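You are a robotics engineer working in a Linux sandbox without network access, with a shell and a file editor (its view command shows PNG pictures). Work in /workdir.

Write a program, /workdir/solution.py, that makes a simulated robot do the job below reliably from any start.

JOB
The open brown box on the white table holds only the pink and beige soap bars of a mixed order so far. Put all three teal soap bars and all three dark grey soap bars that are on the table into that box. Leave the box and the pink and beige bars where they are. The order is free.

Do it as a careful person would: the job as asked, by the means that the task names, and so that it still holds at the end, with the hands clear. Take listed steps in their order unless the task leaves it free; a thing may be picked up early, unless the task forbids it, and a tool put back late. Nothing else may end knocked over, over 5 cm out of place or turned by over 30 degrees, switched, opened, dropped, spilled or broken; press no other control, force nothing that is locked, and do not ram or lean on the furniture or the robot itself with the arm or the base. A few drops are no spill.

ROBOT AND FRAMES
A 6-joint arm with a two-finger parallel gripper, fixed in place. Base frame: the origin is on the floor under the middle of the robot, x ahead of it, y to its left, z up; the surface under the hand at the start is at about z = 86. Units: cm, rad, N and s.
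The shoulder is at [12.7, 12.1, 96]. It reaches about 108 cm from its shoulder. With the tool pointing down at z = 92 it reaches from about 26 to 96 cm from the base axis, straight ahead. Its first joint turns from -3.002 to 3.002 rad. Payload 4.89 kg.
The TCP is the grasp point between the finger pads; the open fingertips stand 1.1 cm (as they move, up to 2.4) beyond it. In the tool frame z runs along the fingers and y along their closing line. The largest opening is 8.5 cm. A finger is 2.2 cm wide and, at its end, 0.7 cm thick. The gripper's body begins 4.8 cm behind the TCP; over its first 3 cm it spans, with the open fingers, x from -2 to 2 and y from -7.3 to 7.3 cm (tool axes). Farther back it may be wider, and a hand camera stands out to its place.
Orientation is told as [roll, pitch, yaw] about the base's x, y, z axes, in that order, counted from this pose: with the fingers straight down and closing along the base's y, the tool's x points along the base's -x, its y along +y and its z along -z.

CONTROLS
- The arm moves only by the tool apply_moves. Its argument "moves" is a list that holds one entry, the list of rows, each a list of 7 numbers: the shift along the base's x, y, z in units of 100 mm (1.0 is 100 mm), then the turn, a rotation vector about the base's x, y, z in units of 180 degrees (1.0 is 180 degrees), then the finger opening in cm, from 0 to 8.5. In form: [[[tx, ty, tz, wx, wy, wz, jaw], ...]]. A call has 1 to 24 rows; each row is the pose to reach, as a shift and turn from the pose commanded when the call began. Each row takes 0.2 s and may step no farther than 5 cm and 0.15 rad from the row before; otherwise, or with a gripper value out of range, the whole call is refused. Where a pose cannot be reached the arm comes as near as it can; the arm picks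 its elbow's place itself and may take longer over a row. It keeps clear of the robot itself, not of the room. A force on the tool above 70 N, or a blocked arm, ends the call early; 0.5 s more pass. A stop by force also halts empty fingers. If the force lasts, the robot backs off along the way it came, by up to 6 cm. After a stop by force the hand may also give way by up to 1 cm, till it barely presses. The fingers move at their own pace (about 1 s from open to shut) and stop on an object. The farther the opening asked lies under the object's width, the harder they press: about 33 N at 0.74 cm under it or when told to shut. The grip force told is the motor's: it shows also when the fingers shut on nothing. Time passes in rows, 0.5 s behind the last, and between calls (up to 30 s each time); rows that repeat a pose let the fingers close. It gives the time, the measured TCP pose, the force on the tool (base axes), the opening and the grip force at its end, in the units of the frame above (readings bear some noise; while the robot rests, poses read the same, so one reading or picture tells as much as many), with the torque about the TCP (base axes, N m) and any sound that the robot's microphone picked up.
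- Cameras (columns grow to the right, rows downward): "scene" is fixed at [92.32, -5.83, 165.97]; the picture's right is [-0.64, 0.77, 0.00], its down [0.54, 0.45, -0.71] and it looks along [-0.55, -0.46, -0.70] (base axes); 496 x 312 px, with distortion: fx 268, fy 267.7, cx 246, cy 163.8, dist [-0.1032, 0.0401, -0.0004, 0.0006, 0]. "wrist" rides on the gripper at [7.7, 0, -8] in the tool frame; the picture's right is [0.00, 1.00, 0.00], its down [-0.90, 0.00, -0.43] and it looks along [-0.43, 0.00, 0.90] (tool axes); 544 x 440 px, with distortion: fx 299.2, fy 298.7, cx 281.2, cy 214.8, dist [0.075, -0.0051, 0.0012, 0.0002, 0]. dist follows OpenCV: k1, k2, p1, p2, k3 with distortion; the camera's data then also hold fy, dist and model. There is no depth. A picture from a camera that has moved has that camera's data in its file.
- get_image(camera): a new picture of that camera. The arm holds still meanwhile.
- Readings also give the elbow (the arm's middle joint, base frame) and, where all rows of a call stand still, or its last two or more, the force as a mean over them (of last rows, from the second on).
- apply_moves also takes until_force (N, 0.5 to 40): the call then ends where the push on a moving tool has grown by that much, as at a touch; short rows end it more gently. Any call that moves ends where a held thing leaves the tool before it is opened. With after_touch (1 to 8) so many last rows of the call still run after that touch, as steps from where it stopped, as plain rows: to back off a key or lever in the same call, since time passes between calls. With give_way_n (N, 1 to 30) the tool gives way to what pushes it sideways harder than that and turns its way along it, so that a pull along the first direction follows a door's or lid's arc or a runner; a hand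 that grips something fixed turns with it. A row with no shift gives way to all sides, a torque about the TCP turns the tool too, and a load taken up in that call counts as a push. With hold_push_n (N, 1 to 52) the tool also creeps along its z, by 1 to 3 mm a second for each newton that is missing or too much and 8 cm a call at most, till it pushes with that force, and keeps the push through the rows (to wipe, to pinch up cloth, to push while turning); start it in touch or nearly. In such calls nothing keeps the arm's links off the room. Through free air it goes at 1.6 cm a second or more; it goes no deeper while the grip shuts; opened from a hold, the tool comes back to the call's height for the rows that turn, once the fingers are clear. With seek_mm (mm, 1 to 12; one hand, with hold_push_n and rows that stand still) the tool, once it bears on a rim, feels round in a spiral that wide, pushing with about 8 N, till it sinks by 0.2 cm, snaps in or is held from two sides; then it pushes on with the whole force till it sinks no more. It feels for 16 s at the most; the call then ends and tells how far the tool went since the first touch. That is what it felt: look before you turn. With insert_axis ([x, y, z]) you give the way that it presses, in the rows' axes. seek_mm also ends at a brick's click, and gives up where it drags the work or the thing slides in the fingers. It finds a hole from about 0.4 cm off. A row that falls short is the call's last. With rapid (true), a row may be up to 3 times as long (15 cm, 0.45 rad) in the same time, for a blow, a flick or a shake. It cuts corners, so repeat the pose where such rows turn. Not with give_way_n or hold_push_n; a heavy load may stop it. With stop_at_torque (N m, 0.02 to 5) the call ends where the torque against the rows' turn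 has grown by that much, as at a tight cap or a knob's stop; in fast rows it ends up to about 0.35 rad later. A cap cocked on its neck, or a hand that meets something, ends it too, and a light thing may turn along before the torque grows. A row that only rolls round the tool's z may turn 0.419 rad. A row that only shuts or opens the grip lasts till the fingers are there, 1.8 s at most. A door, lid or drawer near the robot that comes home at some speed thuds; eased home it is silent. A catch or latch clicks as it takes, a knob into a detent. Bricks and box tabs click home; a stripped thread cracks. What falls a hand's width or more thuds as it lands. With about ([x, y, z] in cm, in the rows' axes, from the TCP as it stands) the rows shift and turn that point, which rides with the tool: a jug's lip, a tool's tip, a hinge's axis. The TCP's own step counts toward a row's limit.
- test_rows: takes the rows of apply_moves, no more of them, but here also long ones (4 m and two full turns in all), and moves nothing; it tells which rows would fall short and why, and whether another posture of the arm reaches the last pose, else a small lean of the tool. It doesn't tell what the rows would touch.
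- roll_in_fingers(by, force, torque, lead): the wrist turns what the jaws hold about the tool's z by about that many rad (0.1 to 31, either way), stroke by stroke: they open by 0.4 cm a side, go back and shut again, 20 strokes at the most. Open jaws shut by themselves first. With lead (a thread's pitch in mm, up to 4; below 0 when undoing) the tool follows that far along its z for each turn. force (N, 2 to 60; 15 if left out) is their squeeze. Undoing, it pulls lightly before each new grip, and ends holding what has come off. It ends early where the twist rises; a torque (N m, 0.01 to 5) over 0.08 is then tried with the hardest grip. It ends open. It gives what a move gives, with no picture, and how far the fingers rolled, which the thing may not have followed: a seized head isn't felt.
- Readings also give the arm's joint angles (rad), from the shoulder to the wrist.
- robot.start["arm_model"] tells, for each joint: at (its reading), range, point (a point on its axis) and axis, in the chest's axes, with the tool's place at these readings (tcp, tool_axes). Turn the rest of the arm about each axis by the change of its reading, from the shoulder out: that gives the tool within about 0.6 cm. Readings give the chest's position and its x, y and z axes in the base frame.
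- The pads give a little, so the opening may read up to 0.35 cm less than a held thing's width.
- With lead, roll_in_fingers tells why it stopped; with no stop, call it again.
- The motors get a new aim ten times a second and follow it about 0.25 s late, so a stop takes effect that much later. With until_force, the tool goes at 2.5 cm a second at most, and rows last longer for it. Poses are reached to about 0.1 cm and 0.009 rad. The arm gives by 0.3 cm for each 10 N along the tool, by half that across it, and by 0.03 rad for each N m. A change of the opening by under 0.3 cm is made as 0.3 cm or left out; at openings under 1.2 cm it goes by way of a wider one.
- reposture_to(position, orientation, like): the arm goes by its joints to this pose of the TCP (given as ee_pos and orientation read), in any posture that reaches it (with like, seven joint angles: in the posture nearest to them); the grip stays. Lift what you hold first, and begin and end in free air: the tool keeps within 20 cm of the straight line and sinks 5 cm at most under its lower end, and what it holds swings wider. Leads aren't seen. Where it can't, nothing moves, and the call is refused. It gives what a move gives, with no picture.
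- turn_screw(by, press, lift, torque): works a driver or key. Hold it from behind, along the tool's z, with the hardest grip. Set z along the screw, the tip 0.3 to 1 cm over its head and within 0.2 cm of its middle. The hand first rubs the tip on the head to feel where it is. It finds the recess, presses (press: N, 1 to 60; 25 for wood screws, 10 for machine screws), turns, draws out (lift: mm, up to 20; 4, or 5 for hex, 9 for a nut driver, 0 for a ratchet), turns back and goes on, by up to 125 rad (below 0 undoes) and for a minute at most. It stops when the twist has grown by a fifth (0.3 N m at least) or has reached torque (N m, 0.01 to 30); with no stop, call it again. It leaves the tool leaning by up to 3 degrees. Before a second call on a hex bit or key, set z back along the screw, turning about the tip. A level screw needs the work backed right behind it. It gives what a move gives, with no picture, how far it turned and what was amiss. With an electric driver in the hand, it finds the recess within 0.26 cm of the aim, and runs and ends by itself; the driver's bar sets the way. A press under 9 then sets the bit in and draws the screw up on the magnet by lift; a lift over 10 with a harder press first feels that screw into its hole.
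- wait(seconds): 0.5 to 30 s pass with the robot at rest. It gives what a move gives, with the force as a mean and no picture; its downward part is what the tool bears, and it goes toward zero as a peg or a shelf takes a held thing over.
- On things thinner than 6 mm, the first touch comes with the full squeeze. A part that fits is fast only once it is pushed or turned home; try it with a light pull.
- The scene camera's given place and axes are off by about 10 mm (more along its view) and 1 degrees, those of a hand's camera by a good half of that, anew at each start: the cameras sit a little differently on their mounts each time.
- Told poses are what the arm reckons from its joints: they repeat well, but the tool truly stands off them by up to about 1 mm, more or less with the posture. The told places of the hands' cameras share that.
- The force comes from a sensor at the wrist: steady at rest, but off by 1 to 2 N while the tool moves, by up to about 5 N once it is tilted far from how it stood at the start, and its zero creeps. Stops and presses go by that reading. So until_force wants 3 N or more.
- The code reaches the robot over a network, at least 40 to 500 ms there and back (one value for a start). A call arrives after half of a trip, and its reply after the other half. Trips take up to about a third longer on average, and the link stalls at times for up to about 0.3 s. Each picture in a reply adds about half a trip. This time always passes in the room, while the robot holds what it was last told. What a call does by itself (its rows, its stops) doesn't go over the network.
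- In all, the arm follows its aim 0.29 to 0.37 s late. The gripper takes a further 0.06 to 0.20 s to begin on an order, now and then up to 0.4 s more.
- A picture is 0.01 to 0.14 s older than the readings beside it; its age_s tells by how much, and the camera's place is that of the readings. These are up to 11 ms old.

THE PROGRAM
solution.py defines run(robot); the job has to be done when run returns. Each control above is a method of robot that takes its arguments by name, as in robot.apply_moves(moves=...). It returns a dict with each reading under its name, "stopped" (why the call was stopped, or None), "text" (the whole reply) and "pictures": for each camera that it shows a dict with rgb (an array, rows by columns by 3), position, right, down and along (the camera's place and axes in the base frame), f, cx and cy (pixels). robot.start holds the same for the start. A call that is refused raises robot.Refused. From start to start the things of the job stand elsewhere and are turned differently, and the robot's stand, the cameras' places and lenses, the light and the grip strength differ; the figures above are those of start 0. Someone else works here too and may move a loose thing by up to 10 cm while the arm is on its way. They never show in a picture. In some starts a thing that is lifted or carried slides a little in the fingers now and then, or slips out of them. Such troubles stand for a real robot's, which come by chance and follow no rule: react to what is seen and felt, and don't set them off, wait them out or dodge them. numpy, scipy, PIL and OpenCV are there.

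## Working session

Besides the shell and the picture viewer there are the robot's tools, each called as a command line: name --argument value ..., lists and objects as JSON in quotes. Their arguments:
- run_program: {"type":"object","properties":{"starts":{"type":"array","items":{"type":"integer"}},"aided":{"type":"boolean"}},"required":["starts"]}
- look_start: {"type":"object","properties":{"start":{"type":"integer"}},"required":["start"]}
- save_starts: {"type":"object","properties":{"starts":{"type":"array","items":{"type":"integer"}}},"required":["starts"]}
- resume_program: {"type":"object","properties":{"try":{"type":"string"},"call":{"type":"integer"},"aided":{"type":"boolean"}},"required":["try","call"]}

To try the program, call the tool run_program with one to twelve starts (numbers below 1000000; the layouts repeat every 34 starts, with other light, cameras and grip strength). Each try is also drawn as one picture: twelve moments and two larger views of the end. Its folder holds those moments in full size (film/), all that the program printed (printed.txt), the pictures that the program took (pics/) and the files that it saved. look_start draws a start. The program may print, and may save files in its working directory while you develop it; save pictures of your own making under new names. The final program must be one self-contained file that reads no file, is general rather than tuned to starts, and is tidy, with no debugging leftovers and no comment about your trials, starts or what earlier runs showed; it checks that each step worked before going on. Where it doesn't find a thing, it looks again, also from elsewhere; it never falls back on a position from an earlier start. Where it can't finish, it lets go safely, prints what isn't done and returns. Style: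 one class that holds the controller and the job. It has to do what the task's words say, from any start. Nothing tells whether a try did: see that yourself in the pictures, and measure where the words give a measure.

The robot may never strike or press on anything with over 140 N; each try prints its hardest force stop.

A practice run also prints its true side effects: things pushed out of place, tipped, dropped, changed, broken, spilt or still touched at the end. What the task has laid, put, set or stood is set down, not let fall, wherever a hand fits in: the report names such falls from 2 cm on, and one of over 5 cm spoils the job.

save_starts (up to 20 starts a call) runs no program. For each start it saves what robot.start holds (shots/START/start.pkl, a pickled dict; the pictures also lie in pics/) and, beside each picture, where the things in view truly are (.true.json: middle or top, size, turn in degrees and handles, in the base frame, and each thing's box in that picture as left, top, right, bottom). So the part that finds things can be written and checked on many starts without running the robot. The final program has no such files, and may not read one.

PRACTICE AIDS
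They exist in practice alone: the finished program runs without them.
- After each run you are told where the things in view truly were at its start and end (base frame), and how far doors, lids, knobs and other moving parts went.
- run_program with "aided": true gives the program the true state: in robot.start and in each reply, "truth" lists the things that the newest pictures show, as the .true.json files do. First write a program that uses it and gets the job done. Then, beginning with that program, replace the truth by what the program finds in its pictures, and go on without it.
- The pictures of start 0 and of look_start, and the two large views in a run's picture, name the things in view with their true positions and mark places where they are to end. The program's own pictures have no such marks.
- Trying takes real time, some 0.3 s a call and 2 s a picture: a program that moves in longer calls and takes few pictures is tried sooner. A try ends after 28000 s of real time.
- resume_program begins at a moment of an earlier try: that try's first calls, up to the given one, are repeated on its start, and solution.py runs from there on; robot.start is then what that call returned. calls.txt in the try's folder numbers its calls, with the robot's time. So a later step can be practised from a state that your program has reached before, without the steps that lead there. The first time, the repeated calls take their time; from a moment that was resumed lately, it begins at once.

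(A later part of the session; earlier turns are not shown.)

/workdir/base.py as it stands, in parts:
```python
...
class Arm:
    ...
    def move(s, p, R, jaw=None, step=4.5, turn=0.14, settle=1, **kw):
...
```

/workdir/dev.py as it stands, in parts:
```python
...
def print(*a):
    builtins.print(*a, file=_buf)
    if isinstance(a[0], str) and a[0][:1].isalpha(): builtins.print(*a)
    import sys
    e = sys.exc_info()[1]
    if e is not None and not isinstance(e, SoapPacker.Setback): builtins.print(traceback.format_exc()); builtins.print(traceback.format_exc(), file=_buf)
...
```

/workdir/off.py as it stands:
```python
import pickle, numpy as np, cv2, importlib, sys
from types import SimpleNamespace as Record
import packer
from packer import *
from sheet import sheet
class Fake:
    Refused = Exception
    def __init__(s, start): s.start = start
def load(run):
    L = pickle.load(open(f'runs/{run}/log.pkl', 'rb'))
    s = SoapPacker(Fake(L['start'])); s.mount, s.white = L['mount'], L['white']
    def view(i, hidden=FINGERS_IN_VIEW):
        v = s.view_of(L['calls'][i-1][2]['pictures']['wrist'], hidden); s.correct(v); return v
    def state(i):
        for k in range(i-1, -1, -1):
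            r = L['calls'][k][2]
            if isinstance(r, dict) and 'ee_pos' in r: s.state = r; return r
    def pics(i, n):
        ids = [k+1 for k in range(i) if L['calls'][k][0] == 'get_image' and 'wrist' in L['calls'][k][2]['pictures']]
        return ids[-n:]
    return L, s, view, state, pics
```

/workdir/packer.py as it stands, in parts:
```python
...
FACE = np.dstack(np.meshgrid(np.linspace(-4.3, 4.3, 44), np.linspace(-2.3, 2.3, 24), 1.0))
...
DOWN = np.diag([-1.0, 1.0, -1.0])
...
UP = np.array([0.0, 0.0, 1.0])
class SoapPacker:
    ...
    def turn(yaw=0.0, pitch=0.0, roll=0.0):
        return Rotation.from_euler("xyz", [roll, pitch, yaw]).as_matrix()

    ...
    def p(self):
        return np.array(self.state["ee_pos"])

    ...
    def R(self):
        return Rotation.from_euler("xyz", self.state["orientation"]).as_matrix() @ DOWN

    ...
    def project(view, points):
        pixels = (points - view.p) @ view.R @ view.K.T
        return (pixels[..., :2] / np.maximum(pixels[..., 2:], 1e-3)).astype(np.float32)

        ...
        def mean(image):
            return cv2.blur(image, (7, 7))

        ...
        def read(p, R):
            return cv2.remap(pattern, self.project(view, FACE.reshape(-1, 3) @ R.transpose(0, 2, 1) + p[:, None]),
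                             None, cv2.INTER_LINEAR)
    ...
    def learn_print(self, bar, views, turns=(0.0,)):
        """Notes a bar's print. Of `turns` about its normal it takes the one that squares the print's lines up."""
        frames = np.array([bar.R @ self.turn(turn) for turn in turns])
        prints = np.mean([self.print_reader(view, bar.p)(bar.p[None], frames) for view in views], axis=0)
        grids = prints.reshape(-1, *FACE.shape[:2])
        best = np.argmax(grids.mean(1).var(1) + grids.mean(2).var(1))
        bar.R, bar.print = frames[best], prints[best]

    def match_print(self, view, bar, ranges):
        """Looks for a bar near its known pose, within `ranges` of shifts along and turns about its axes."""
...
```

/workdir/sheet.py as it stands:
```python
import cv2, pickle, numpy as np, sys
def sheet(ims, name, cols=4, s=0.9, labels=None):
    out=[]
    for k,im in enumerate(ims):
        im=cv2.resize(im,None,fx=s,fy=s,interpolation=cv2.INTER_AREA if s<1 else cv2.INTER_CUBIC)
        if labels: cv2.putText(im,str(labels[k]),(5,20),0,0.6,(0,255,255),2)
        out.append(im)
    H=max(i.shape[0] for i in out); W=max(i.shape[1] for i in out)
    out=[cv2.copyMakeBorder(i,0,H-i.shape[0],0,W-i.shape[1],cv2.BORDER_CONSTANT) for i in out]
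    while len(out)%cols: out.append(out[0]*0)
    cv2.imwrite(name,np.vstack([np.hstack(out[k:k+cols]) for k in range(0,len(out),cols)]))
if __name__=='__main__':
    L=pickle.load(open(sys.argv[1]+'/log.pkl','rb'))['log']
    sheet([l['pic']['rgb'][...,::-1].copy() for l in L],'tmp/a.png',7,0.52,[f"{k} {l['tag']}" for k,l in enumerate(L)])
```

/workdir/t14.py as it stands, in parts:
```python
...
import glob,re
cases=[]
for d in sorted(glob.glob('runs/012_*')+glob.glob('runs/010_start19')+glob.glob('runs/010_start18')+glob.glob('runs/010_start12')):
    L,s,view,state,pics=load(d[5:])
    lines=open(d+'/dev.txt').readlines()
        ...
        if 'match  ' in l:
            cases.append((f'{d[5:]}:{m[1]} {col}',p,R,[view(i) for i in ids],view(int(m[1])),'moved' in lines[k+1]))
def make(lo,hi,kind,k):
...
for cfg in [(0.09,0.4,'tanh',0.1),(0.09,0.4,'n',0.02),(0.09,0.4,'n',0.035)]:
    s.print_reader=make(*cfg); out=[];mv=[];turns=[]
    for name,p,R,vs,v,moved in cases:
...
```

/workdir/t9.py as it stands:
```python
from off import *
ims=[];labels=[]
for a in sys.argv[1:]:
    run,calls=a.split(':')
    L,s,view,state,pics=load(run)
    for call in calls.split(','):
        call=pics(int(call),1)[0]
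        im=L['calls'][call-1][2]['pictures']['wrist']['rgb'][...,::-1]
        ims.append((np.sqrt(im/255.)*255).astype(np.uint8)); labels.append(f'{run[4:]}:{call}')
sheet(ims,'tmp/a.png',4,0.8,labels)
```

View /workdir/runs/013_start25/film.png

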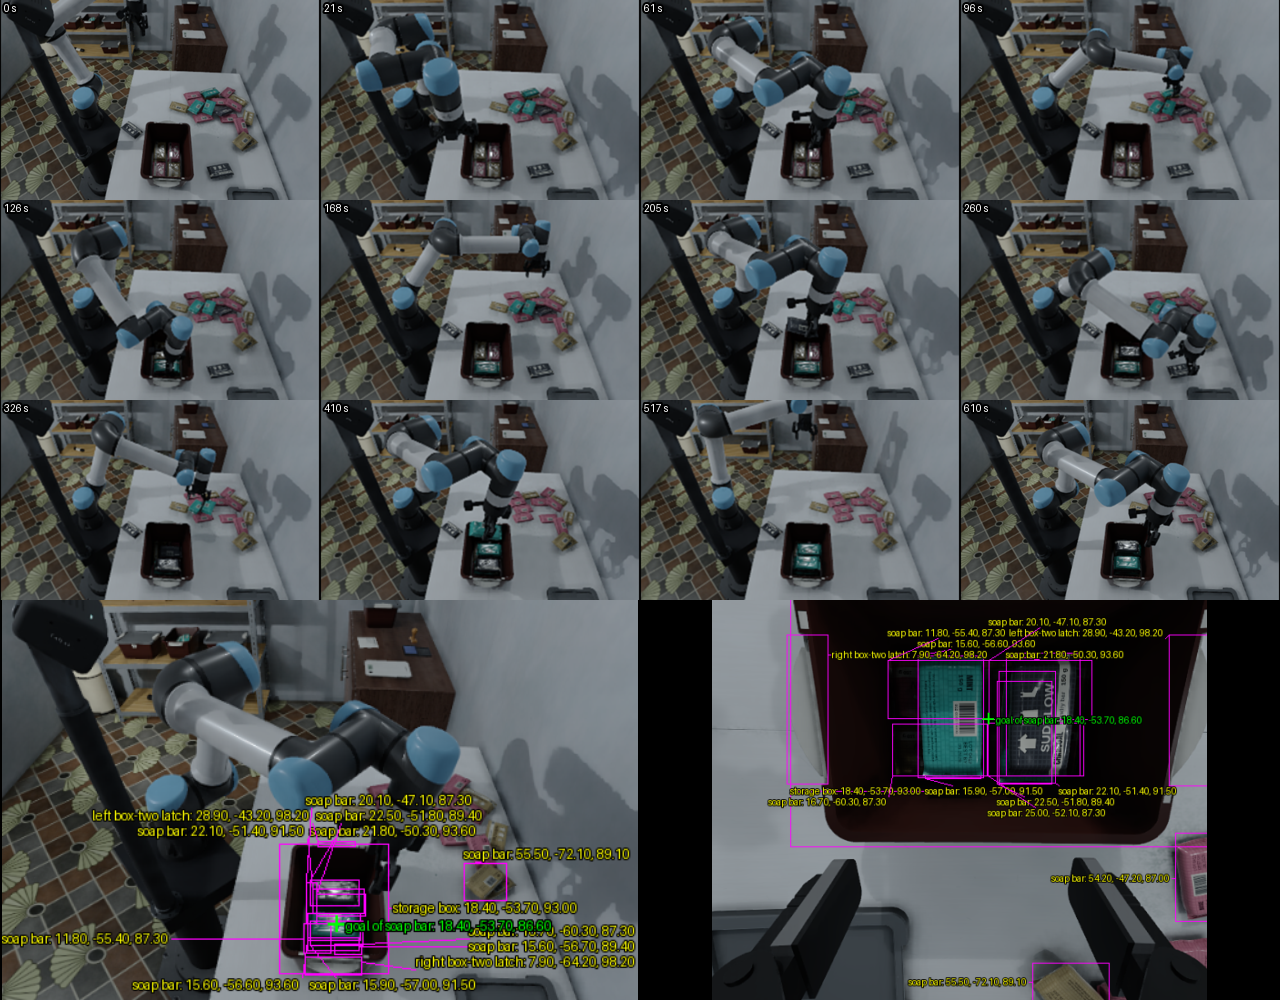

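```bash
cd /workdir && cat > t16.py <<'EOF'
import pickle,glob,numpy as np,re
np.set_printoptions(suppress=True,linewidth=200)
ok=[];low=[]
for d in sorted(glob.glob('runs/01[023]_*')):
    L=pickle.load(open(d+'/log.pkl','rb'))
    for k,(name,kw,r) in enumerate(L['calls'],1):
        if name=='apply_moves' and 'out of reach' not in r['text']:
            ok.append(r['joint angles'][:2]+[r['ee_pos'][2]])
ok=np.array(ok)
for a in np.arange(-0.6,0.9,0.1):
    m=(ok[:,1]>=a)&(ok[:,1]<a+0.1); n=m&(ok[:,2]<103)
    if m.any(): print('%.1f'%a, np.sort(ok[m,0])[:4], 'low:', np.sort(ok[n,0])[:3])
EOF
python t16.py; python t9.py 013_start22:273,276,278,314,317,319 013_start28:69,80;  grep -A6 "^\[273 \|^\[314 " runs/013_start22/dev.txt | cut -c1-150
```

```text
-0.6 [-1.833 -1.831 -1.761 -1.688] low: [-1.679 -1.679 -1.67 ]
-0.5 [-1.691 -1.682 -1.679 -1.679] low: [-1.691 -1.682 -1.679]
-0.4 [-1.686 -1.686 -1.641 -1.613] low: [-1.686 -1.686 -1.613]
-0.3 [-1.833 -1.826 -1.705 -1.703] low: [-1.676 -1.676 -1.614]
-0.2 [-1.707 -1.7   -1.611 -1.609] low: [-1.611 -1.609 -1.541]
-0.1 [-1.778 -1.777 -1.772 -1.637] low: [-1.36  -1.318 -1.312]
-0.0 [-1.986 -1.977 -1.967 -1.951] low: [-1.618 -1.616 -1.616]
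0.1 [-1.927 -1.906 -1.876 -1.862] low: [-1.731 -1.731 -1.728]
0.2 [-1.751 -1.749 -1.744 -1.716] low: [-1.751 -1.749 -1.744]
0.3 [-1.857 -1.792 -1.789 -1.716] low: [-1.716 -1.714 -1.712]
0.4 [-1.798 -1.794 -1.792 -1.791] low: [-1.798 -1.794 -1.792]
0.5 [-1.585 -1.585 -1.583 -1.581] low: [-1.585 -1.585 -1.583]
0.6 [-1.518 -1.517 -1.517 -1.515] low: [-1.37  -1.37  -1.312]
0.7 [-1.609 -1.553 -1.529 -1.492] low: [-1.393 -1.389 -1.389]
0.8 [-1.599 -1.534 -1.487 -1.401] low: [-1.401 -1.401 -1.386]
[273 505s] match hand [ 0.   -0.02  0.    0.    0.    0.  ] 0.96
[274 508s] LAY [-4.18  3.48 94.68] [ 0.   -0.   -0.78] gap 1.60 cost 6.66
[276 513s] match hand [ 1.    0.02 -0.67  0.    0.   -0.02] 0.45
[278 516s] match hand [ 0.1   0.   -0.08  0.   -0.01  0.  ] 0.44
[280 518s] match hand [ 0.    0.05  0.    0.   -0.06  0.03] 0.43
[282 520s] match hand [-0.05 -0.02  0.    0.    0.    0.01] 0.45
[282 520s] box 4 [ 18.61 -60.85] 45.5 score 0.96
--
[314 585s] match hand [-0.05 -0.02  0.    0.    0.   -0.01] 0.90
[315 589s] LAY [ 4.22 -0.06 94.71] [ 0.   -0.   -0.77] gap 1.54 cost 6.63
[317 594s] match hand [-0.68  0.1   0.56  0.    0.09  0.04] 0.48
[319 597s] match hand [-0.07 -0.02  0.07  0.    0.    0.  ] 0.47
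[321 599s] match hand [ 0.    0.03  0.    0.   -0.01  0.  ] 0.47
[323 601s] match hand [0.08 0.03 0.   0.   0.   0.  ] 0.49
[323 601s] box 4 [ 18.71 -60.75] 45.5 score 0.95
```

View /workdir/tmp/a.png

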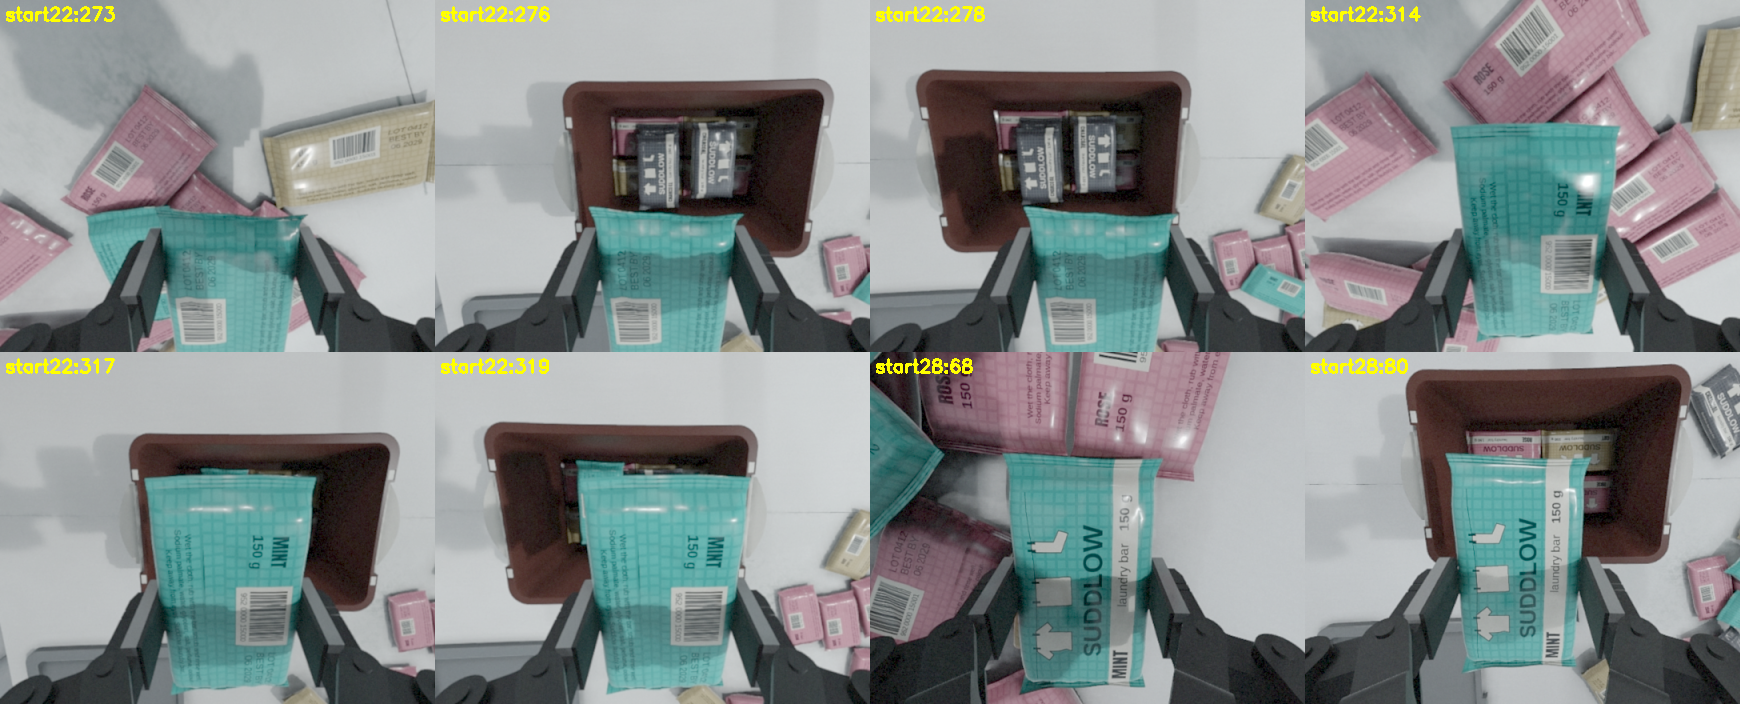

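```bash
cd /workdir && cat > t12.py <<'EOF'
from off import *
import glob,re
seqs=[]
for d in sorted(glob.glob('runs/01[23]_*')+glob.glob('runs/010_start19')+glob.glob('runs/010_start20')+glob.glob('runs/010_start12')):
    L,s,view,state,pics=load(d[5:])
    def truth(c):
        T=[np.array(t['centre']) for t in L['calls'][c-1][2]['truth'] if 'soap' in t['name']]
        t=min(T,key=lambda t:np.linalg.norm(t-s.p-s.R@hp)); return (t-s.p)@s.R
    cur=None
    for l in open(d+'/dev.txt'):
        m=re.match(r'\[(\d+) ',l)
        if 'MEASURED' in l:
            v=re.findall(r'\[([^\]]*)\]',l); p=np.array(v[1].split(),float); R=Rotation.from_euler('xyz',np.array(v[2].split(),float),degrees=True).as_matrix(); col=l.split()[3]
        if 'jaw 4.8' in l:
            c=int(m[1]); state(c); along=R[:,0]@s.R
            if L['calls'][c][0]!='get_image': continue
            hp=(p-s.p)@s.R*[1,0,1]; hR=DOWN@s.turn(pitch=np.arctan(-along[2]/along[0]))
            cur=dict(name=f'{d[5:]}:{c} {col}',views=[view(c+1)],poses=[(s.p+s.R@hp,s.R@hR)],true=[truth(c+1)@hR],est=hp@hR); seqs.append(cur)
        if 'match hand' in l and len(cur['views'])<3:
            c=int(m[1]); state(c); cur['views'].append(view(c)); cur['poses'].append((s.p+s.R@hp,s.R@hR)); cur['true'].append(truth(c)@hR)
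for q in seqs:
    for v in q['views']: v.rgb=v.rgb.clip(0,255).astype(np.uint8)
pickle.dump(seqs,open('tmp/seqs.pkl','wb')); print(len(seqs))
e=np.array([q['true'][0]-q['est'] for q in seqs]); print('initial error',e.mean(0).round(2),e.std(0).round(2),np.abs(e).max(0).round(2))
for q in seqs:
    mv=q['true'][-1]-q['true'][0]
    if np.abs(mv).max()>0.25: print(q['name'],mv.round(2))
EOF
python t12.py; cat > t13.py <<'EOF'
from off import *
seqs=[q for q in pickle.load(open('tmp/seqs.pkl','rb')) if len(q['views'])>1 and ('teal' in q['name'] or np.abs(q['true'][-1]-q['true'][0]).max()>0.25)]
L,s,view,state,pics=load('012_start0')
def make(kind):
    def print_reader(view,p):
        scale=view.K[0,0]/np.linalg.norm(p+UP-view.p); rgb=view.rgb.astype(np.float32)
        lg=np.log(rgb+10)
        grey={'mean':np.log(rgb.mean(2)+10),'r':lg[...,0],'r2':lg[...,0]-0.6*lg[...,1],'rg':lg[...,0]-lg[...,1]}[kind]
        fine=cv2.GaussianBlur(grey,(0,0),0.09*scale)-cv2.GaussianBlur(grey,(0,0),0.4*scale)
        pat=fine/np.sqrt(cv2.GaussianBlur(fine*fine,(0,0),0.4*scale)+0.025**2)*0.6
        pattern=(pat*view.usable).astype(np.float32)
        return lambda p,R: cv2.remap(pattern,s.project(view,packer.FACE.reshape(-1,3)@R.transpose(0,2,1)+p[:,None]),None,cv2.INTER_LINEAR)
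    return print_reader
for kind,(a,b_) in eval(sys.argv[1]):
    packer.FACE=np.dstack(np.meshgrid(np.linspace(-a,a,int(a*10+1)),np.linspace(-b_,b_,int(b_*10+1)),1.0))
    s.print_reader=make(kind); out=[]
    for q in seqs:
        b=Record(p=q['poses'][0][0],R=q['poses'][0][1]); s.learn_print(b,q['views'][:1])
        b.p,b.R=q['poses'][-1]; f=s.match_print(q['views'][-1],b,(2.0,0.01,1.2,0,0.24,0.01))
        out.append((f.likeness,np.abs(f.move[:3]-q['true'][-1]+q['true'][0]).max(),abs(f.move[4])))
    o=np.array(out); print(kind,a,b_,'true',np.round(np.sort(o[:,0])[[0,1,2,5,10,30]],2),'err',np.round(np.sort(o[:,1])[-8:],2),np.round(np.sort(o[:,2])[-3:],2),flush=True)
EOF
(OMP_NUM_THREADS=1 timeout 500 python t13.py "[('mean',(4.3,2.3)),('r',(4.3,2.3)),('r2',(4.3,2.3)),('rg',(4.3,2.3))]" &  OMP_NUM_THREADS=1 timeout 500 python t13.py "[('mean',(5.4,2.9)),('r',(5.4,2.9)),('r2',(5.4,2.9)),('rg',(5.4,2.9))]"; wait)
```

```text
Traceback (most recent call last):
  File "/workdir/t12.py", line 18, in <module>
    cur=dict(name=f'{d[5:]}:{c} {col}',views=[view(c+1)],poses=[(s.p+s.R@hp,s.R@hR)],true=[truth(c+1)@hR],est=hp@hR); seqs.append(cur)
                                                                                           ~~~~~^^^^^
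  File "/workdir/t12.py", line 8, in truth
    t=min(T,key=lambda t:np.linalg.norm(t-s.p-s.R@hp)); return (t-s.p)@s.R
ValueError: min() iterable argument is empty
Traceback (most recent call last):
Traceback (most recent call last):
  File "/workdir/t13.py", line 2, in <module>
    seqs=[q for q in pickle.load(open('tmp/seqs.pkl','rb')) if len(q['views'])>1 and ('teal' in q['name'] or np.abs(q['true'][-1]-q['true'][0]).max()>0.25)]
                                                                                                                    ~^^^^^^^^
  File "/workdir/t13.py", line 2, in <module>
    seqs=[q for q in pickle.load(open('tmp/seqs.pkl','rb')) if len(q['views'])>1 and ('teal' in q['name'] or np.abs(q['true'][-1]-q['true'][0]).max()>0.25)]
                                                                                                                    ~^^^^^^^^
KeyError: 'true'
KeyError: 'true'
```

```bash
cd /workdir && python - <<'EOF'
s=open('t12.py').read()
s=s.replace("t=min(T,key=lambda t:np.linalg.norm(t-s.p-s.R@hp)); return (t-s.p)@s.R","T=[t for t in T if np.linalg.norm(t-s.p-s.R@hp)<2.5]\n        return (T[0]-s.p)@s.R if T else np.full(3,np.nan)")
s=s.replace("e.mean(0).round(2),e.std(0).round(2),np.abs(e).max(0).round(2))","np.nanmean(e,0).round(2),np.nanstd(e,0).round(2),np.nanmax(np.abs(e),0).round(2),np.isnan(e[:,0]).sum(),sum(np.isnan(q['true'][-1][0]) for q in seqs))")
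open('t12.py','w').write(s)
s=open('t13.py').read()
s=s.replace("np.abs(f.move[:3]-q['true'][-1]+q['true'][0]).max()","np.abs(f.move[:3]-np.nan_to_num(q['true'][-1]-q['true'][0])).max()")
open('t13.py','w').write(s)
EOF
python t12.py && (OMP_NUM_THREADS=1 timeout 500 python t13.py "[('mean',(4.3,2.3)),('r',(4.3,2.3)),('r2',(4.3,2.3)),('rg',(4.3,2.3))]" &  OMP_NUM_THREADS=1 timeout 500 python t13.py "[('mean',(5.4,2.9)),('r',(5.4,2.9)),('r2',(5.4,2.9)),('rg',(5.4,2.9))]"; wait)
```

```text
166
initial error [ 0.1   0.   -0.07] [0.24 0.04 0.08] [1.06 0.09 0.26] 77 9
012_start14:95 teal [ 0.02 -0.03 -0.97]
012_start15:171 dark [ 0.   -0.06 -0.25]
012_start6:71 teal [ 0.09 -0.02 -0.52]
013_start23:71 teal [ 0.53 -0.05  0.11]
013_start24:69 teal [ 0.02 -0.1  -0.35]
013_start27:202 dark [ 0.1  -0.03 -0.64]
013_start31:93 teal [-0.01  0.08 -0.31]
013_start31:206 dark [ 0.19 -0.02 -0.43]
013_start31:332 teal [ 0.04 -0.06 -0.34]
mean 4.3 2.3 true [0.46 0.49 0.5  0.54 0.61 0.71] err [0.27 0.28 0.28 0.3  0.31 0.42 0.65 1.  ] [0.09 0.1  0.12]
mean 5.4 2.9 true [0.45 0.45 0.47 0.48 0.52 0.66] err [0.25 0.25 0.26 0.27 0.28 0.3  0.31 0.95] [0.1  0.12 0.16]
r 4.3 2.3 true [0.33 0.51 0.52 0.59 0.65 0.77] err [0.24 0.25 0.25 0.25 0.28 0.3  0.3  0.3 ] [0.08 0.09 0.12]
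r2 4.3 2.3 true [0.31 0.43 0.54 0.61 0.63 0.79] err [0.25 0.25 0.26 0.28 0.3  0.37 0.38 0.4 ] [0.09 0.12 0.13]
r 5.4 2.9 true [0.39 0.41 0.43 0.53 0.57 0.68] err [0.25 0.27 0.28 0.3  0.3  0.3  0.35 0.49] [0.06 0.07 0.16]
rg 4.3 2.3 true [0.47 0.51 0.52 0.6  0.65 0.8 ] err [0.3  0.3  0.3  0.3  0.34 0.35 0.4  0.49] [0.07 0.1  0.12]
r2 5.4 2.9 true [0.56 0.57 0.57 0.64 0.68 0.77] err [0.25 0.27 0.28 0.3  0.3  0.31 0.32 0.38] [0.09 0.12 0.16]
rg 5.4 2.9 true [0.48 0.51 0.65 0.71 0.75 0.81] err [0.28 0.28 0.28 0.28 0.3  0.31 0.33 0.34] [0.09 0.1  0.1 ]
```

```bash
cd /workdir && python - <<'EOF'
s=open('t14.py').read()
i=s.index('def make'); j=s.index('    s.print_reader=make')
t=open('t13.py').read()
s=s[:i]+t[t.index('def make'):t.index('for kind,')]+"for kind,(a,b_) in eval(sys.argv[1]):\n    cfg=(kind,a,b_); packer.FACE=np.dstack(np.meshgrid(np.linspace(-a,a,int(a*10+1)),np.linspace(-b_,b_,int(b_*10+1)),1.0))\n"+s[j:].replace('make(*cfg)','make(kind)')
s=s.replace("glob.glob('runs/012_*')","glob.glob('runs/012_start1*')+glob.glob('runs/012_start2')+glob.glob('runs/013_start2[2589]')").replace("+glob.glob('runs/010_start12')","")
s=s.replace("[view(i) for i in ids],view(int(m[1]))","[small(view(i)) for i in ids],small(view(int(m[1])))").replace("cases=[]","cases=[]\ndef small(v):\n    v.rgb=v.rgb.clip(0,255).astype(np.uint8); return v")
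open('t14.py','w').write(s)
t=t.replace("('teal' in q['name'] or","('dark' in q['name'] or")
open('t13b.py','w').write(t)
EOF
(OMP_NUM_THREADS=1 timeout 500 python t14.py "[('mean',(4.3,2.3)),('r2',(5.4,2.9)),('r2',(5.0,2.6))]" &  OMP_NUM_THREADS=1 timeout 500 python t13b.py "[('mean',(4.3,2.3)),('r2',(5.4,2.9))]"; wait)
```

```text
mean 4.3 2.3 true [0.61 0.67 0.67 0.71 0.77 0.86] err [0.32 0.36 0.37 0.38 0.4  0.57 0.57 0.82] [0.07 0.1  0.12]
('mean', 4.3, 2.3) true [0.52 0.53 0.54 0.58 0.6  0.66] false [0.23 0.23 0.26] moved [0.26 0.31 0.15 0.34 0.19] move [0.11 0.11 0.11 0.12] turn [1. 1. 1. 1. 1. 1.]
r2 5.4 2.9 true [0.53 0.56 0.56 0.6  0.64 0.77] err [0.34 0.34 0.37 0.38 0.42 0.6  0.64 0.79] [0.09 0.1  0.16]
('r2', 5.4, 2.9) true [0.31 0.31 0.32 0.35 0.43 0.53] false [0.21 0.22 0.26] moved [0.3  0.33 0.12 0.19 0.21] move [0.47 0.5  0.77 0.95] turn [1. 1. 1. 1. 1. 1.]
('r2', 5.0, 2.6) true [0.28 0.28 0.31 0.41 0.47 0.54] false [0.21 0.22 0.27] moved [0.3  0.34 0.12 0.25 0.23] move [0.13 0.15 0.48 0.9 ] turn [1.  1.  1.5 1.5 1.5 1.5]
```

```bash
cd /workdir; ls; wc -l packer.py dev.py; sed -n 1,420p packer.py
```

```text
base.py
cal.py
dev.py
montage.py
off.py
old_packer_007.py
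old_packer_010.py
only_survey.py
packer.py
pics
resume.py
runs
sheet.py
shots
solution.py
st.py
st2.py
start0
survey_sheet.py
t1.py
t10.py
t11.py
t12.py
t13.py
t13b.py
t14.py
t15.py
t16.py
t2.py
t3.py
t4.py
t5.py
t6.py
t7.py
t8.py
t9.py
tmp
 1177 packer.py
   67 dev.py
 1244 total
"""Puts the teal and the dark grey soap bars from the table into the open brown box.

The hand camera surveys the table and calibrates its own mount. Each bar is then measured by
stereo from close by, gripped across its width, checked in the hand and set down by touch on
the lowest free place in the box. Lengths are in cm, angles in rad, all in the base frame.
"""
import itertools
from types import SimpleNamespace as Record

import cv2
import numpy as np
from scipy import ndimage
from scipy.optimize import least_squares, minimize
from scipy.spatial.transform import Rotation

ORDER = {"teal": 3, "dark grey": 3}
TABLE = 86.0
BAR = np.array([11.5, 6.1, 2.1])
FACE = np.dstack(np.meshgrid(np.linspace(-4.3, 4.3, 44), np.linspace(-2.3, 2.3, 24), 1.0))
SAME_PRINT = 0.41

# The box: height of the rim, and half sizes of the rim outside, the mouth and the floor inside.
RIM = TABLE + 14.0
BOX_RIM = np.array([14.25, 10.45])
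BOX_MOUTH = np.array([13.2, 9.4])
BOX_FLOOR = np.array([11.9, 8.0])
STACK_OFFSET = 4.2

# The hand: its pose for zero angles, the camera's place, the open fingers in the picture.
DOWN = np.diag([-1.0, 1.0, -1.0])
CAMERA, CAMERA_AXIS = np.array([7.7, 0.0, -8.0]), np.array([-0.43, 0.0, 0.9])
FINGERS_IN_VIEW = [
    [(0, 335), (30, 330), (100, 245), (165, 243), (175, 310), (115, 440), (0, 440)],
    [(544, 335), (525, 330), (455, 245), (385, 243), (375, 310), (435, 440), (544, 440)],
]
OPEN, GRIP, NARROW = 8.5, 4.8, 1.5
STAND_RADIUS = 21.0
TRAVEL_HEIGHT, CARRY_HEIGHT = RIM + 6.0, RIM + 13.0
UP = np.array([0.0, 0.0, 1.0])


class SoapPacker:
    """Arm control, vision and the job."""

    class Setback(Exception):
        """A step did not work; the job looks again and goes on."""

    def __init__(self, robot):
        self.robot = robot
        self.troubles = self.Setback, robot.Refused, ValueError, IndexError, cv2.error
        self.state = robot.start
        self.jaw = OPEN
        model, chest = robot.start["arm_model"], np.array(robot.start["chest position"])
        self.joints = [i for i, (low, high) in enumerate(model["range"]) if high > low]
        self.home = Record(
            angles=np.array(model["at"])[self.joints], limits=np.array(model["range"])[self.joints],
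            points=np.array(model["point"])[self.joints] + chest, axes=np.array(model["axis"])[self.joints],
            p=np.array(model["tcp"]) + chest, R=np.array(model["tool_axes"]).T)
        self.mount = None
        self.white = None
        self.box = None
        self.box_lost = True
        self.pile = None
        self.held = None
        self.way_out = []
        self.under_way = None
        self.on_table = []
        self.packed = dict.fromkeys(ORDER, 0)

    # ------------------------------------------------------------------ geometry

    @staticmethod
    def turn(yaw=0.0, pitch=0.0, roll=0.0):
        return Rotation.from_euler("xyz", [roll, pitch, yaw]).as_matrix()

    @staticmethod
    def wrap(angle):
        return (angle + np.pi) % (2 * np.pi) - np.pi

    @staticmethod
    def block(x, y, z, step):
        """Points that fill a cuboid given by three ranges."""
        axes = [np.linspace(a, b, int(np.ceil(abs(b - a) / step)) + 1) for a, b in (x, y, z)]
        return np.stack(np.meshgrid(*axes), -1).reshape(-1, 3)

    @staticmethod
    def tip_reach(opening):
        """How far the fingertips stand beyond the TCP; their links swing forward as they shut."""
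        return np.sqrt(5.71 ** 2 - (3.76 - (OPEN - opening) / 2) ** 2) - 3.2

    def finger_points(self, opening):
        tip, inner = self.tip_reach(opening), opening / 2
        side = np.vstack([
            self.block((-1.1, 1.1), (inner, inner + 0.7), (tip - 1.5, tip), 0.55),
            self.block((-1.1, 1.1), (inner, inner + 1.3), (tip - 3.0, tip - 1.8), 1.2),
            self.block((-2.0, 2.0), (inner, inner + 2.2), (tip - 3.3, tip - 3.3), 1.2)])
        return np.vstack([side, side * [1, -1, 1]])

    def body_points(self):
        """The hand behind the fingers: links, palm, flange, the block on its back and the camera."""
        ring = np.array([(3.9 * np.cos(a), 4.3 * np.sin(a), z) for z in (-7, -10, -13, -16, -19)
                         for a in np.linspace(0, 2 * np.pi, 12, endpoint=False)])
        return np.vstack([
            self.block((-2, 2), (-7.3, 7.3), (-7.8, -4.0), 2.1), ring,
            self.block((-6.0, -6.0), (-2, 2), (-11.6, -6.8), 2.0),
            self.block((6.8, 9.0), (-1.5, 1.5), (-7.4, -7.4), 1.5),
            self.block((9.9, 9.9), (-1.5, 1.5), (-10.8, -9.0), 1.5)])

    def bar_points(self):
        return self.block(*[(-size / 2, size / 2) for size in BAR], 2.1)

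    def box_gap(self, points, inside=False):
        """Distance of points from the box, for points that belong outside or inside its walls."""
        local = (points - self.box.p) @ self.box.R
        xy, z = np.abs(local[..., :2]), points[..., 2]

        def beyond(half, radius):
            q = xy - half + radius
            return np.linalg.norm(np.maximum(q, 0), axis=-1) + np.minimum(q.max(-1), 0) - radius

        def solid(sideways, upward):
            return np.hypot(np.maximum(sideways, 0), np.maximum(upward, 0)) + np.minimum(np.maximum(sideways, upward), 0)

        share = np.clip((z - TABLE) / (RIM - TABLE), 0, 1)[..., None]
        wall = beyond(BOX_FLOOR + (BOX_MOUTH - BOX_FLOOR) * share, 1.5)
        if inside:
            return solid(-wall, z - RIM)
        lip = solid(beyond(BOX_RIM, 2.0), np.abs(z - RIM + 1.0) - 1.0)
        latches = solid(beyond(np.array([16.7, 5.8]), 1.0), np.abs(z - RIM + 2.0) - 2.0)
        return np.minimum(solid(wall - 0.3, z - RIM), np.minimum(lip, latches))

    # ------------------------------------------------------------------ the arm

    @property
    def p(self):
        return np.array(self.state["ee_pos"])

    @property
    def R(self):
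        return Rotation.from_euler("xyz", self.state["orientation"]).as_matrix() @ DOWN

    def bearing(self, p):
        return np.arctan2(p[1] - self.home.points[0, 1], p[0] - self.home.points[0, 0])

    @staticmethod
    def lean_and_yaw(R):
        """Splits a tool orientation into a lean (rotation vector) and a yaw before it."""
        axis = np.cross(UP, -R[:, 2])
        lean = axis * np.arccos(np.clip(-R[2, 2], -1, 1)) / max(np.linalg.norm(axis), 1e-9)
        level = Rotation.from_rotvec(-lean).as_matrix() @ R @ DOWN
        return lean, np.arctan2(level[1, 0], level[0, 0])

    def forward(self, angles):
        """Tool pose, and the points and axes of the joints, at these joint angles."""
        home, R, shift, points, axes = self.home, np.eye(3), np.zeros(3), [], []
        turns = Rotation.from_rotvec(home.axes * (angles - home.angles)[:, None]).as_matrix()
        for turn, point, axis in zip(turns, home.points, home.axes):
            points.append(R @ point + shift)
            axes.append(R @ axis)
            shift, R = shift + R @ (point - turn @ point), R @ turn
        return R @ home.p + shift, R @ home.R, np.array(points), np.array(axes)

    def inverse(self, p, R, bend=0.25):
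        """Joint angles for a tool pose with the elbow still bent, or None if it is out of reach."""
        angles = self.home.angles.copy()
        angles[0] += self.wrap(self.bearing(p) - self.bearing(self.home.p))
        angles[5] = self.wrap(angles[0] - self.lean_and_yaw(R)[1])
        for _ in range(25):
            at, facing, points, axes = self.forward(angles)
            error = np.r_[(p - at) / 30, Rotation.from_matrix(R @ facing.T).as_rotvec()]
            if np.linalg.norm(error) < 1e-3:
                angles[5] = self.wrap(angles[5])
                room = np.minimum(angles - self.home.limits[:, 0], self.home.limits[:, 1] - angles)
                return angles if room.min() > 0.08 and angles[2] > bend else None
            jacobian = np.vstack([np.cross(axes, at - points).T / 30, axes.T])
            step = jacobian.T @ np.linalg.solve(jacobian @ jacobian.T + 3e-4 * np.eye(6), error)
            angles = angles + step * min(1.0, 0.4 / np.abs(step).max())
        return None

    def within_reach(self, p, R):
        """The nearest reachable pose in free air: the tool leans outward, then draws inward."""
        bearing = self.bearing(p)
        outward = np.array([np.cos(bearing), np.sin(bearing), 0.0])
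        for k in range(30):
            lean = Rotation.from_rotvec(np.cross(outward, UP) * min(0.05 * k, 0.3)).as_matrix()
            pose = p - outward * max(k - 4, 0) * 0.8, lean @ R
            if self.inverse(*pose, bend=0.35) is not None:
                return pose
        raise self.Setback("a pose is out of reach")

    def between(self, start, goal, step, eased=True):
        """Poses along a straight line; the hand turns the way round that its last joint allows."""
        (lean0, yaw0), (lean1, yaw1) = self.lean_and_yaw(start[1]), self.lean_and_yaw(goal[1])
        spin = self.wrap(yaw1 - yaw0)
        ends = [self.inverse(*pose, bend=0.0) for pose in (start, goal)]
        if ends[0] is not None and ends[1] is not None:
            by_joints = (ends[1][0] - ends[1][5]) - (ends[0][0] - ends[0][5])
            spin = by_joints + self.wrap(spin - by_joints)
        count = max(np.linalg.norm(goal[0] - start[0]) / step, np.linalg.norm(np.r_[lean1 - lean0, spin]) / 0.125, 1)
        shares = np.linspace(0, 1, int(np.ceil(count * (1.25 if eased else 1))) + 1)[1:]
        if eased:
            shares = 0.55 * shares + 0.45 * (1 - np.cos(np.pi * shares)) / 2
        return [(start[0] + s * (goal[0] - start[0]),
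                 Rotation.from_rotvec(lean0 + s * (lean1 - lean0)).as_matrix() @ self.turn(yaw0 + s * spin) @ DOWN)
                for s in shares]

    def path(self, goals, step=4.5, start=None):
        poses = [start or (self.p, self.R)]
        for goal in goals:
            poses += self.between(poses[-1], goal, step)
        return poses[1:]

    def rows(self, poses):
        p0, R0 = self.p, self.R
        return [[*map(float, np.r_[(p - p0) / 10, Rotation.from_matrix(R @ R0.T).as_rotvec() / np.pi]), float(self.jaw)]
                for p, R in poses]

    def follow(self, poses, touch=None):
        """Runs through poses. True if the last was reached, False after a touch or a row out of reach."""
        guard = {"until_force": touch} if touch else {}
        for first in range(0, len(poses), 22):
            part = poses[first:first + 22]
            self.state = self.robot.apply_moves(moves=[self.rows(part + part[-1:])], **guard)
            if self.held and not self.gripping():
                self.release()
                raise self.Setback("the bar has slipped out of the fingers")
            if self.state["stopped"] and not touch:
                raise self.Setback(self.state["stopped"])
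            if self.state["stopped"] or "out of reach" in self.state["text"]:
                return False
        return True

    def feel_to(self, p, R, gentle=1.2):
        """A straight move that ends at a touch and slows down over its last stretch."""
        start = self.p
        distance = np.linalg.norm(p - start)
        marks = np.r_[np.arange(distance, gentle, -0.5)[1:], np.arange(min(gentle, distance), 0, -0.15)[1:], 0]
        return self.follow([(p + (start - p) * mark / max(distance, 1e-6), R) for mark in marks], touch=4.5)

    @property
    def safe_height(self):
        """Where the hand clears the box, even with a bar hanging from it by one end."""
        return CARRY_HEIGHT if self.held else TRAVEL_HEIGHT

    def route(self, p, R):
        """Waypoints to a pose, by way of the safe height."""
        ends = [end for end in ((self.p, self.R), (p, R)) if end[0][2] < self.safe_height - 1.5]
        return [self.within_reach(np.r_[at[:2], self.safe_height], facing) for at, facing in ends] + [(p, R)]

    def travel(self, p, R):
        """Goes to a pose; the stretch down past the box's height ends at a touch. True if it got there."""
        goals, step = self.route(p, R), 3.5 if self.held else 4.5
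        if p[2] >= self.safe_height - 1.5:
            return self.follow(self.path(goals, step))
        if not self.follow(self.path(goals[:-1], step)):
            return False
        self.way_out = [goals[-2]]
        return self.follow(self.path(goals[-1:], 1.0), touch=8.0)

    def back_out(self):
        """Leaves the box or the heap by the way the hand came in."""
        self.follow(self.path([pose for pose in self.way_out[::-1] if pose[0][2] > self.p[2]], step=2.0))
        self.way_out = []

    def allowed(self, poses):
        """Asks the controller whether the arm gets through these poses without meeting itself."""
        picks = np.unique(np.linspace(0, len(poses) - 1, 24).round().astype(int))
        return "would fall short" not in self.robot.test_rows(moves=[self.rows([poses[i] for i in picks])])

    def set_jaw(self, opening):
        self.jaw = opening
        self.state = self.robot.apply_moves(moves=[[[0, 0, 0, 0, 0, 0, float(opening)]] * 3])

    def gripping(self):
        return BAR[1] - 0.7 < self.state["width"] < BAR[1] + 0.7

    # ------------------------------------------------------------------ pictures

    def view_of(self, picture, hidden=()):
        """An undistorted picture with its camera; `hidden` are polygons of it that are not to be used."""
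        K = np.array([[picture["f"], 0, picture["cx"]], [0, picture.get("fy", picture["f"]), picture["cy"]], [0, 0, 1]])
        dist = np.array(picture.get("dist", np.zeros(5)), float)
        usable = np.full(picture["rgb"].shape[:2], 255, np.uint8)
        for polygon in hidden:
            cv2.fillPoly(usable, [np.array(polygon, np.int32)], 0)
        R = Rotation.from_matrix(np.column_stack([picture[k] for k in ("right", "down", "along")])).as_matrix()
        return Record(rgb=cv2.undistort(np.ascontiguousarray(picture["rgb"]), K, dist).astype(np.float32),
                      usable=cv2.undistort(usable, K, dist) > 250, K=K, R=R, p=np.array(picture["position"], float))

    def look(self):
        """A picture from the hand. A held bar is first located in it, then masked out."""
        view = self.view_of(self.robot.get_image(camera="wrist")["pictures"]["wrist"], FINGERS_IN_VIEW)
        if self.mount is not None:
            self.correct(view)
        if self.held:
            bar = Record(p=self.p + self.R @ self.held.p, R=self.R @ self.held.R, print=self.held.print)
            found = self.match_print(view, bar, (2.8, 0.01, 1.2, 0, 0.48, 0.01))
            self.held.steady = found.likeness > SAME_PRINT and abs(found.move[4]) < 0.25
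            if found.likeness > SAME_PRINT:
                bar, self.held.p, self.held.R = found, (found.p - self.p) @ self.R, self.R.T @ found.R
            view.usable &= ~self.outline(view, self.bar_points() @ bar.R.T + bar.p, 8)
            view.usable[min(y for _, y in FINGERS_IN_VIEW[0]) - 15:] = False
        return view

    def correct(self, view):
        view.p = view.p + view.R @ self.mount[:3]
        view.R = view.R @ Rotation.from_rotvec(self.mount[3:]).as_matrix()

    @staticmethod
    def project(view, points):
        pixels = (points - view.p) @ view.R @ view.K.T
        return (pixels[..., :2] / np.maximum(pixels[..., 2:], 1e-3)).astype(np.float32)

    @staticmethod
    def rays(view, pixels):
        rays = np.concatenate([pixels, np.ones_like(pixels[..., :1])], -1) @ np.linalg.inv(view.K).T @ view.R.T
        return rays / np.linalg.norm(rays, axis=-1, keepdims=True)

    @staticmethod
    def plane_to_picture(view, z):
        return view.K @ view.R.T @ (np.diag([1.0, 1.0, z]) - np.outer(view.p, UP))

    @staticmethod
    def table_colour(views):
        pixels = np.vstack([view.rgb[view.usable][::17] for view in views])
        low, high = np.percentile(pixels.min(1), [60, 90])
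        return np.median(pixels[(pixels.min(1) >= low) & (pixels.min(1) <= high)], axis=0)

    @staticmethod
    def shades(rgb, white):
        """Brightness against the table, and the excess of red and of blue over green."""
        r, g, b = np.moveaxis(rgb / white, -1, 0)
        return (r + g + b) / 3, (r - g) / (r + g + 0.06), (b - g) / (b + g + 0.06)

    def evidence(self, rgb, colour):
        """1 for the wrapper's colour, a little for white print and glare, -1 for other colours."""
        light, red, blue = self.shades(rgb, self.white)
        plain = (np.abs(red) < 0.1) & (blue > -0.07)
        own = red < -0.14 if colour == "teal" else plain & (light < 0.52)
        return np.where(own, 1.0, np.where(plain | (red < 0) & (colour == "teal"), np.where(light > 0.45, 0.3, -0.3), -1.0))

    def brownness(self, view, white):
        """1 for the colour of the box, 0 for other dark things, -1 for light ones."""
        light, red, _ = self.shades(cv2.GaussianBlur(view.rgb, (0, 0), 1.0), white)
        return np.where(light < 0.42, np.where((red > 0.1) | (light < 0.1), 1.0, 0.0), -1.0)

    def calibrate(self, views):
        """Finds the hand camera's error on its mount: rays to one feature from two views must meet."""
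        sift, matcher, pairs = cv2.SIFT_create(1500, contrastThreshold=0.02), cv2.BFMatcher(), []
        features = []
        for view in views:
            grey = (np.sqrt(view.rgb.mean(2) / 255) * 255).astype(np.uint8)
            points, looks = sift.detectAndCompute(grey, cv2.erode(view.usable.astype(np.uint8), np.ones((7, 7))))
            pixels = np.array([point.pt for point in points]).reshape(-1, 2) - 0.25
            features.append((self.rays(view, pixels) @ view.R, looks))
        for i, j in itertools.combinations(range(len(views)), 2):
            if min(len(features[i][0]), len(features[j][0])) > 1 and np.linalg.norm(views[i].p - views[j].p) > 3:
                pairs += [(i, j, *features[i][0][best.queryIdx], *features[j][0][best.trainIdx])
                          for best, second in matcher.knnMatch(features[i][1], features[j][1], k=2)
                          if best.distance < 0.8 * second.distance]
        places, axes = np.array([view.p for view in views]), np.array([view.R for view in views])

        def meeting(pairs, mount):
            i, j = pairs[:, 0].astype(int), pairs[:, 1].astype(int)
            p, R = places + axes @ mount[:3], axes @ Rotation.from_rotvec(mount[3:]).as_matrix()
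            a, b = np.einsum("nij,nj->ni", R[i], pairs[:, 2:5]), np.einsum("nij,nj->ni", R[j], pairs[:, 5:8])
            normal, base = np.cross(a, b), p[j] - p[i]
            size = np.maximum(np.linalg.norm(normal, axis=1), 1e-6)
            reach = (np.cross(base, b) * normal).sum(1) / size ** 2
            miss = (base * normal).sum(1) / size / np.maximum(1.4 * reach, 1.0)
            return p[i, 2] + reach * a[:, 2], miss * views[0].K[0, 0]

        mount, spread = np.zeros(6), np.array([0.5] * 3 + [0.01] * 3)
        pairs = np.array(pairs).reshape(-1, 8)
        height, miss = meeting(pairs, mount)
        pairs = pairs[(np.abs(miss) < 15) & (height > TABLE - 4) & (height < RIM + 3)]
        for pixels in (4.0, 1.5, 0.6):
            def residuals(mount):
                miss = meeting(pairs, mount)[1] / pixels
                return np.r_[np.sign(miss) * np.sqrt(np.log1p(miss ** 2)), mount / spread]
            mount = least_squares(residuals, mount, x_scale=spread, max_nfev=20).x
        self.mount = mount
        for view in views:
            self.correct(view)

    # ------------------------------------------------------------------ stereo

    @staticmethod
    def smoothed(cost, small=0.1, large=1.5):
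        """Semi-global smoothing of a cost volume (rows, columns, heights)."""
        total = np.zeros_like(cost)
        for axis, way in itertools.product((0, 1), (1, -1)):
            running = 0
            for line, out in zip(np.moveaxis(cost, axis, 0)[::way], np.moveaxis(total, axis, 0)[::way]):
                running = running + line
                out += running
                running -= running.min(1, keepdims=True)
                carried = np.minimum(running, large)
                carried[:, 1:] = np.minimum(carried[:, 1:], running[:, :-1] + small)
                carried[:, :-1] = np.minimum(carried[:, :-1], running[:, 1:] + small)
                running = carried
        return total

    def heights_in(self, view, others, levels):
        """The height of what each pixel shows, by sweeping level planes through the other views."""
        def mean(image):
            return cv2.blur(image, (7, 7))

        heights = np.full(view.usable.shape, np.nan, np.float32)
        x, y, w, h = cv2.boundingRect(view.wanted.astype(np.uint8))
        if min(w, h) < 10:
            return heights
        detail, red, blue, _ = cv2.split(view.layers[y:y + h, x:x + w])
        energy = mean(detail * detail) + 0.004
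        cost = np.empty((h, w, len(levels)), np.float32)
        for k, z in enumerate(levels):
            to_plane = np.linalg.inv(self.plane_to_picture(view, z)) @ [[1, 0, x], [0, 1, y], [0, 0, 1]]
            agreement = seen = 0
            for other in others:
                detail2, red2, blue2, usable = cv2.split(cv2.warpPerspective(
```

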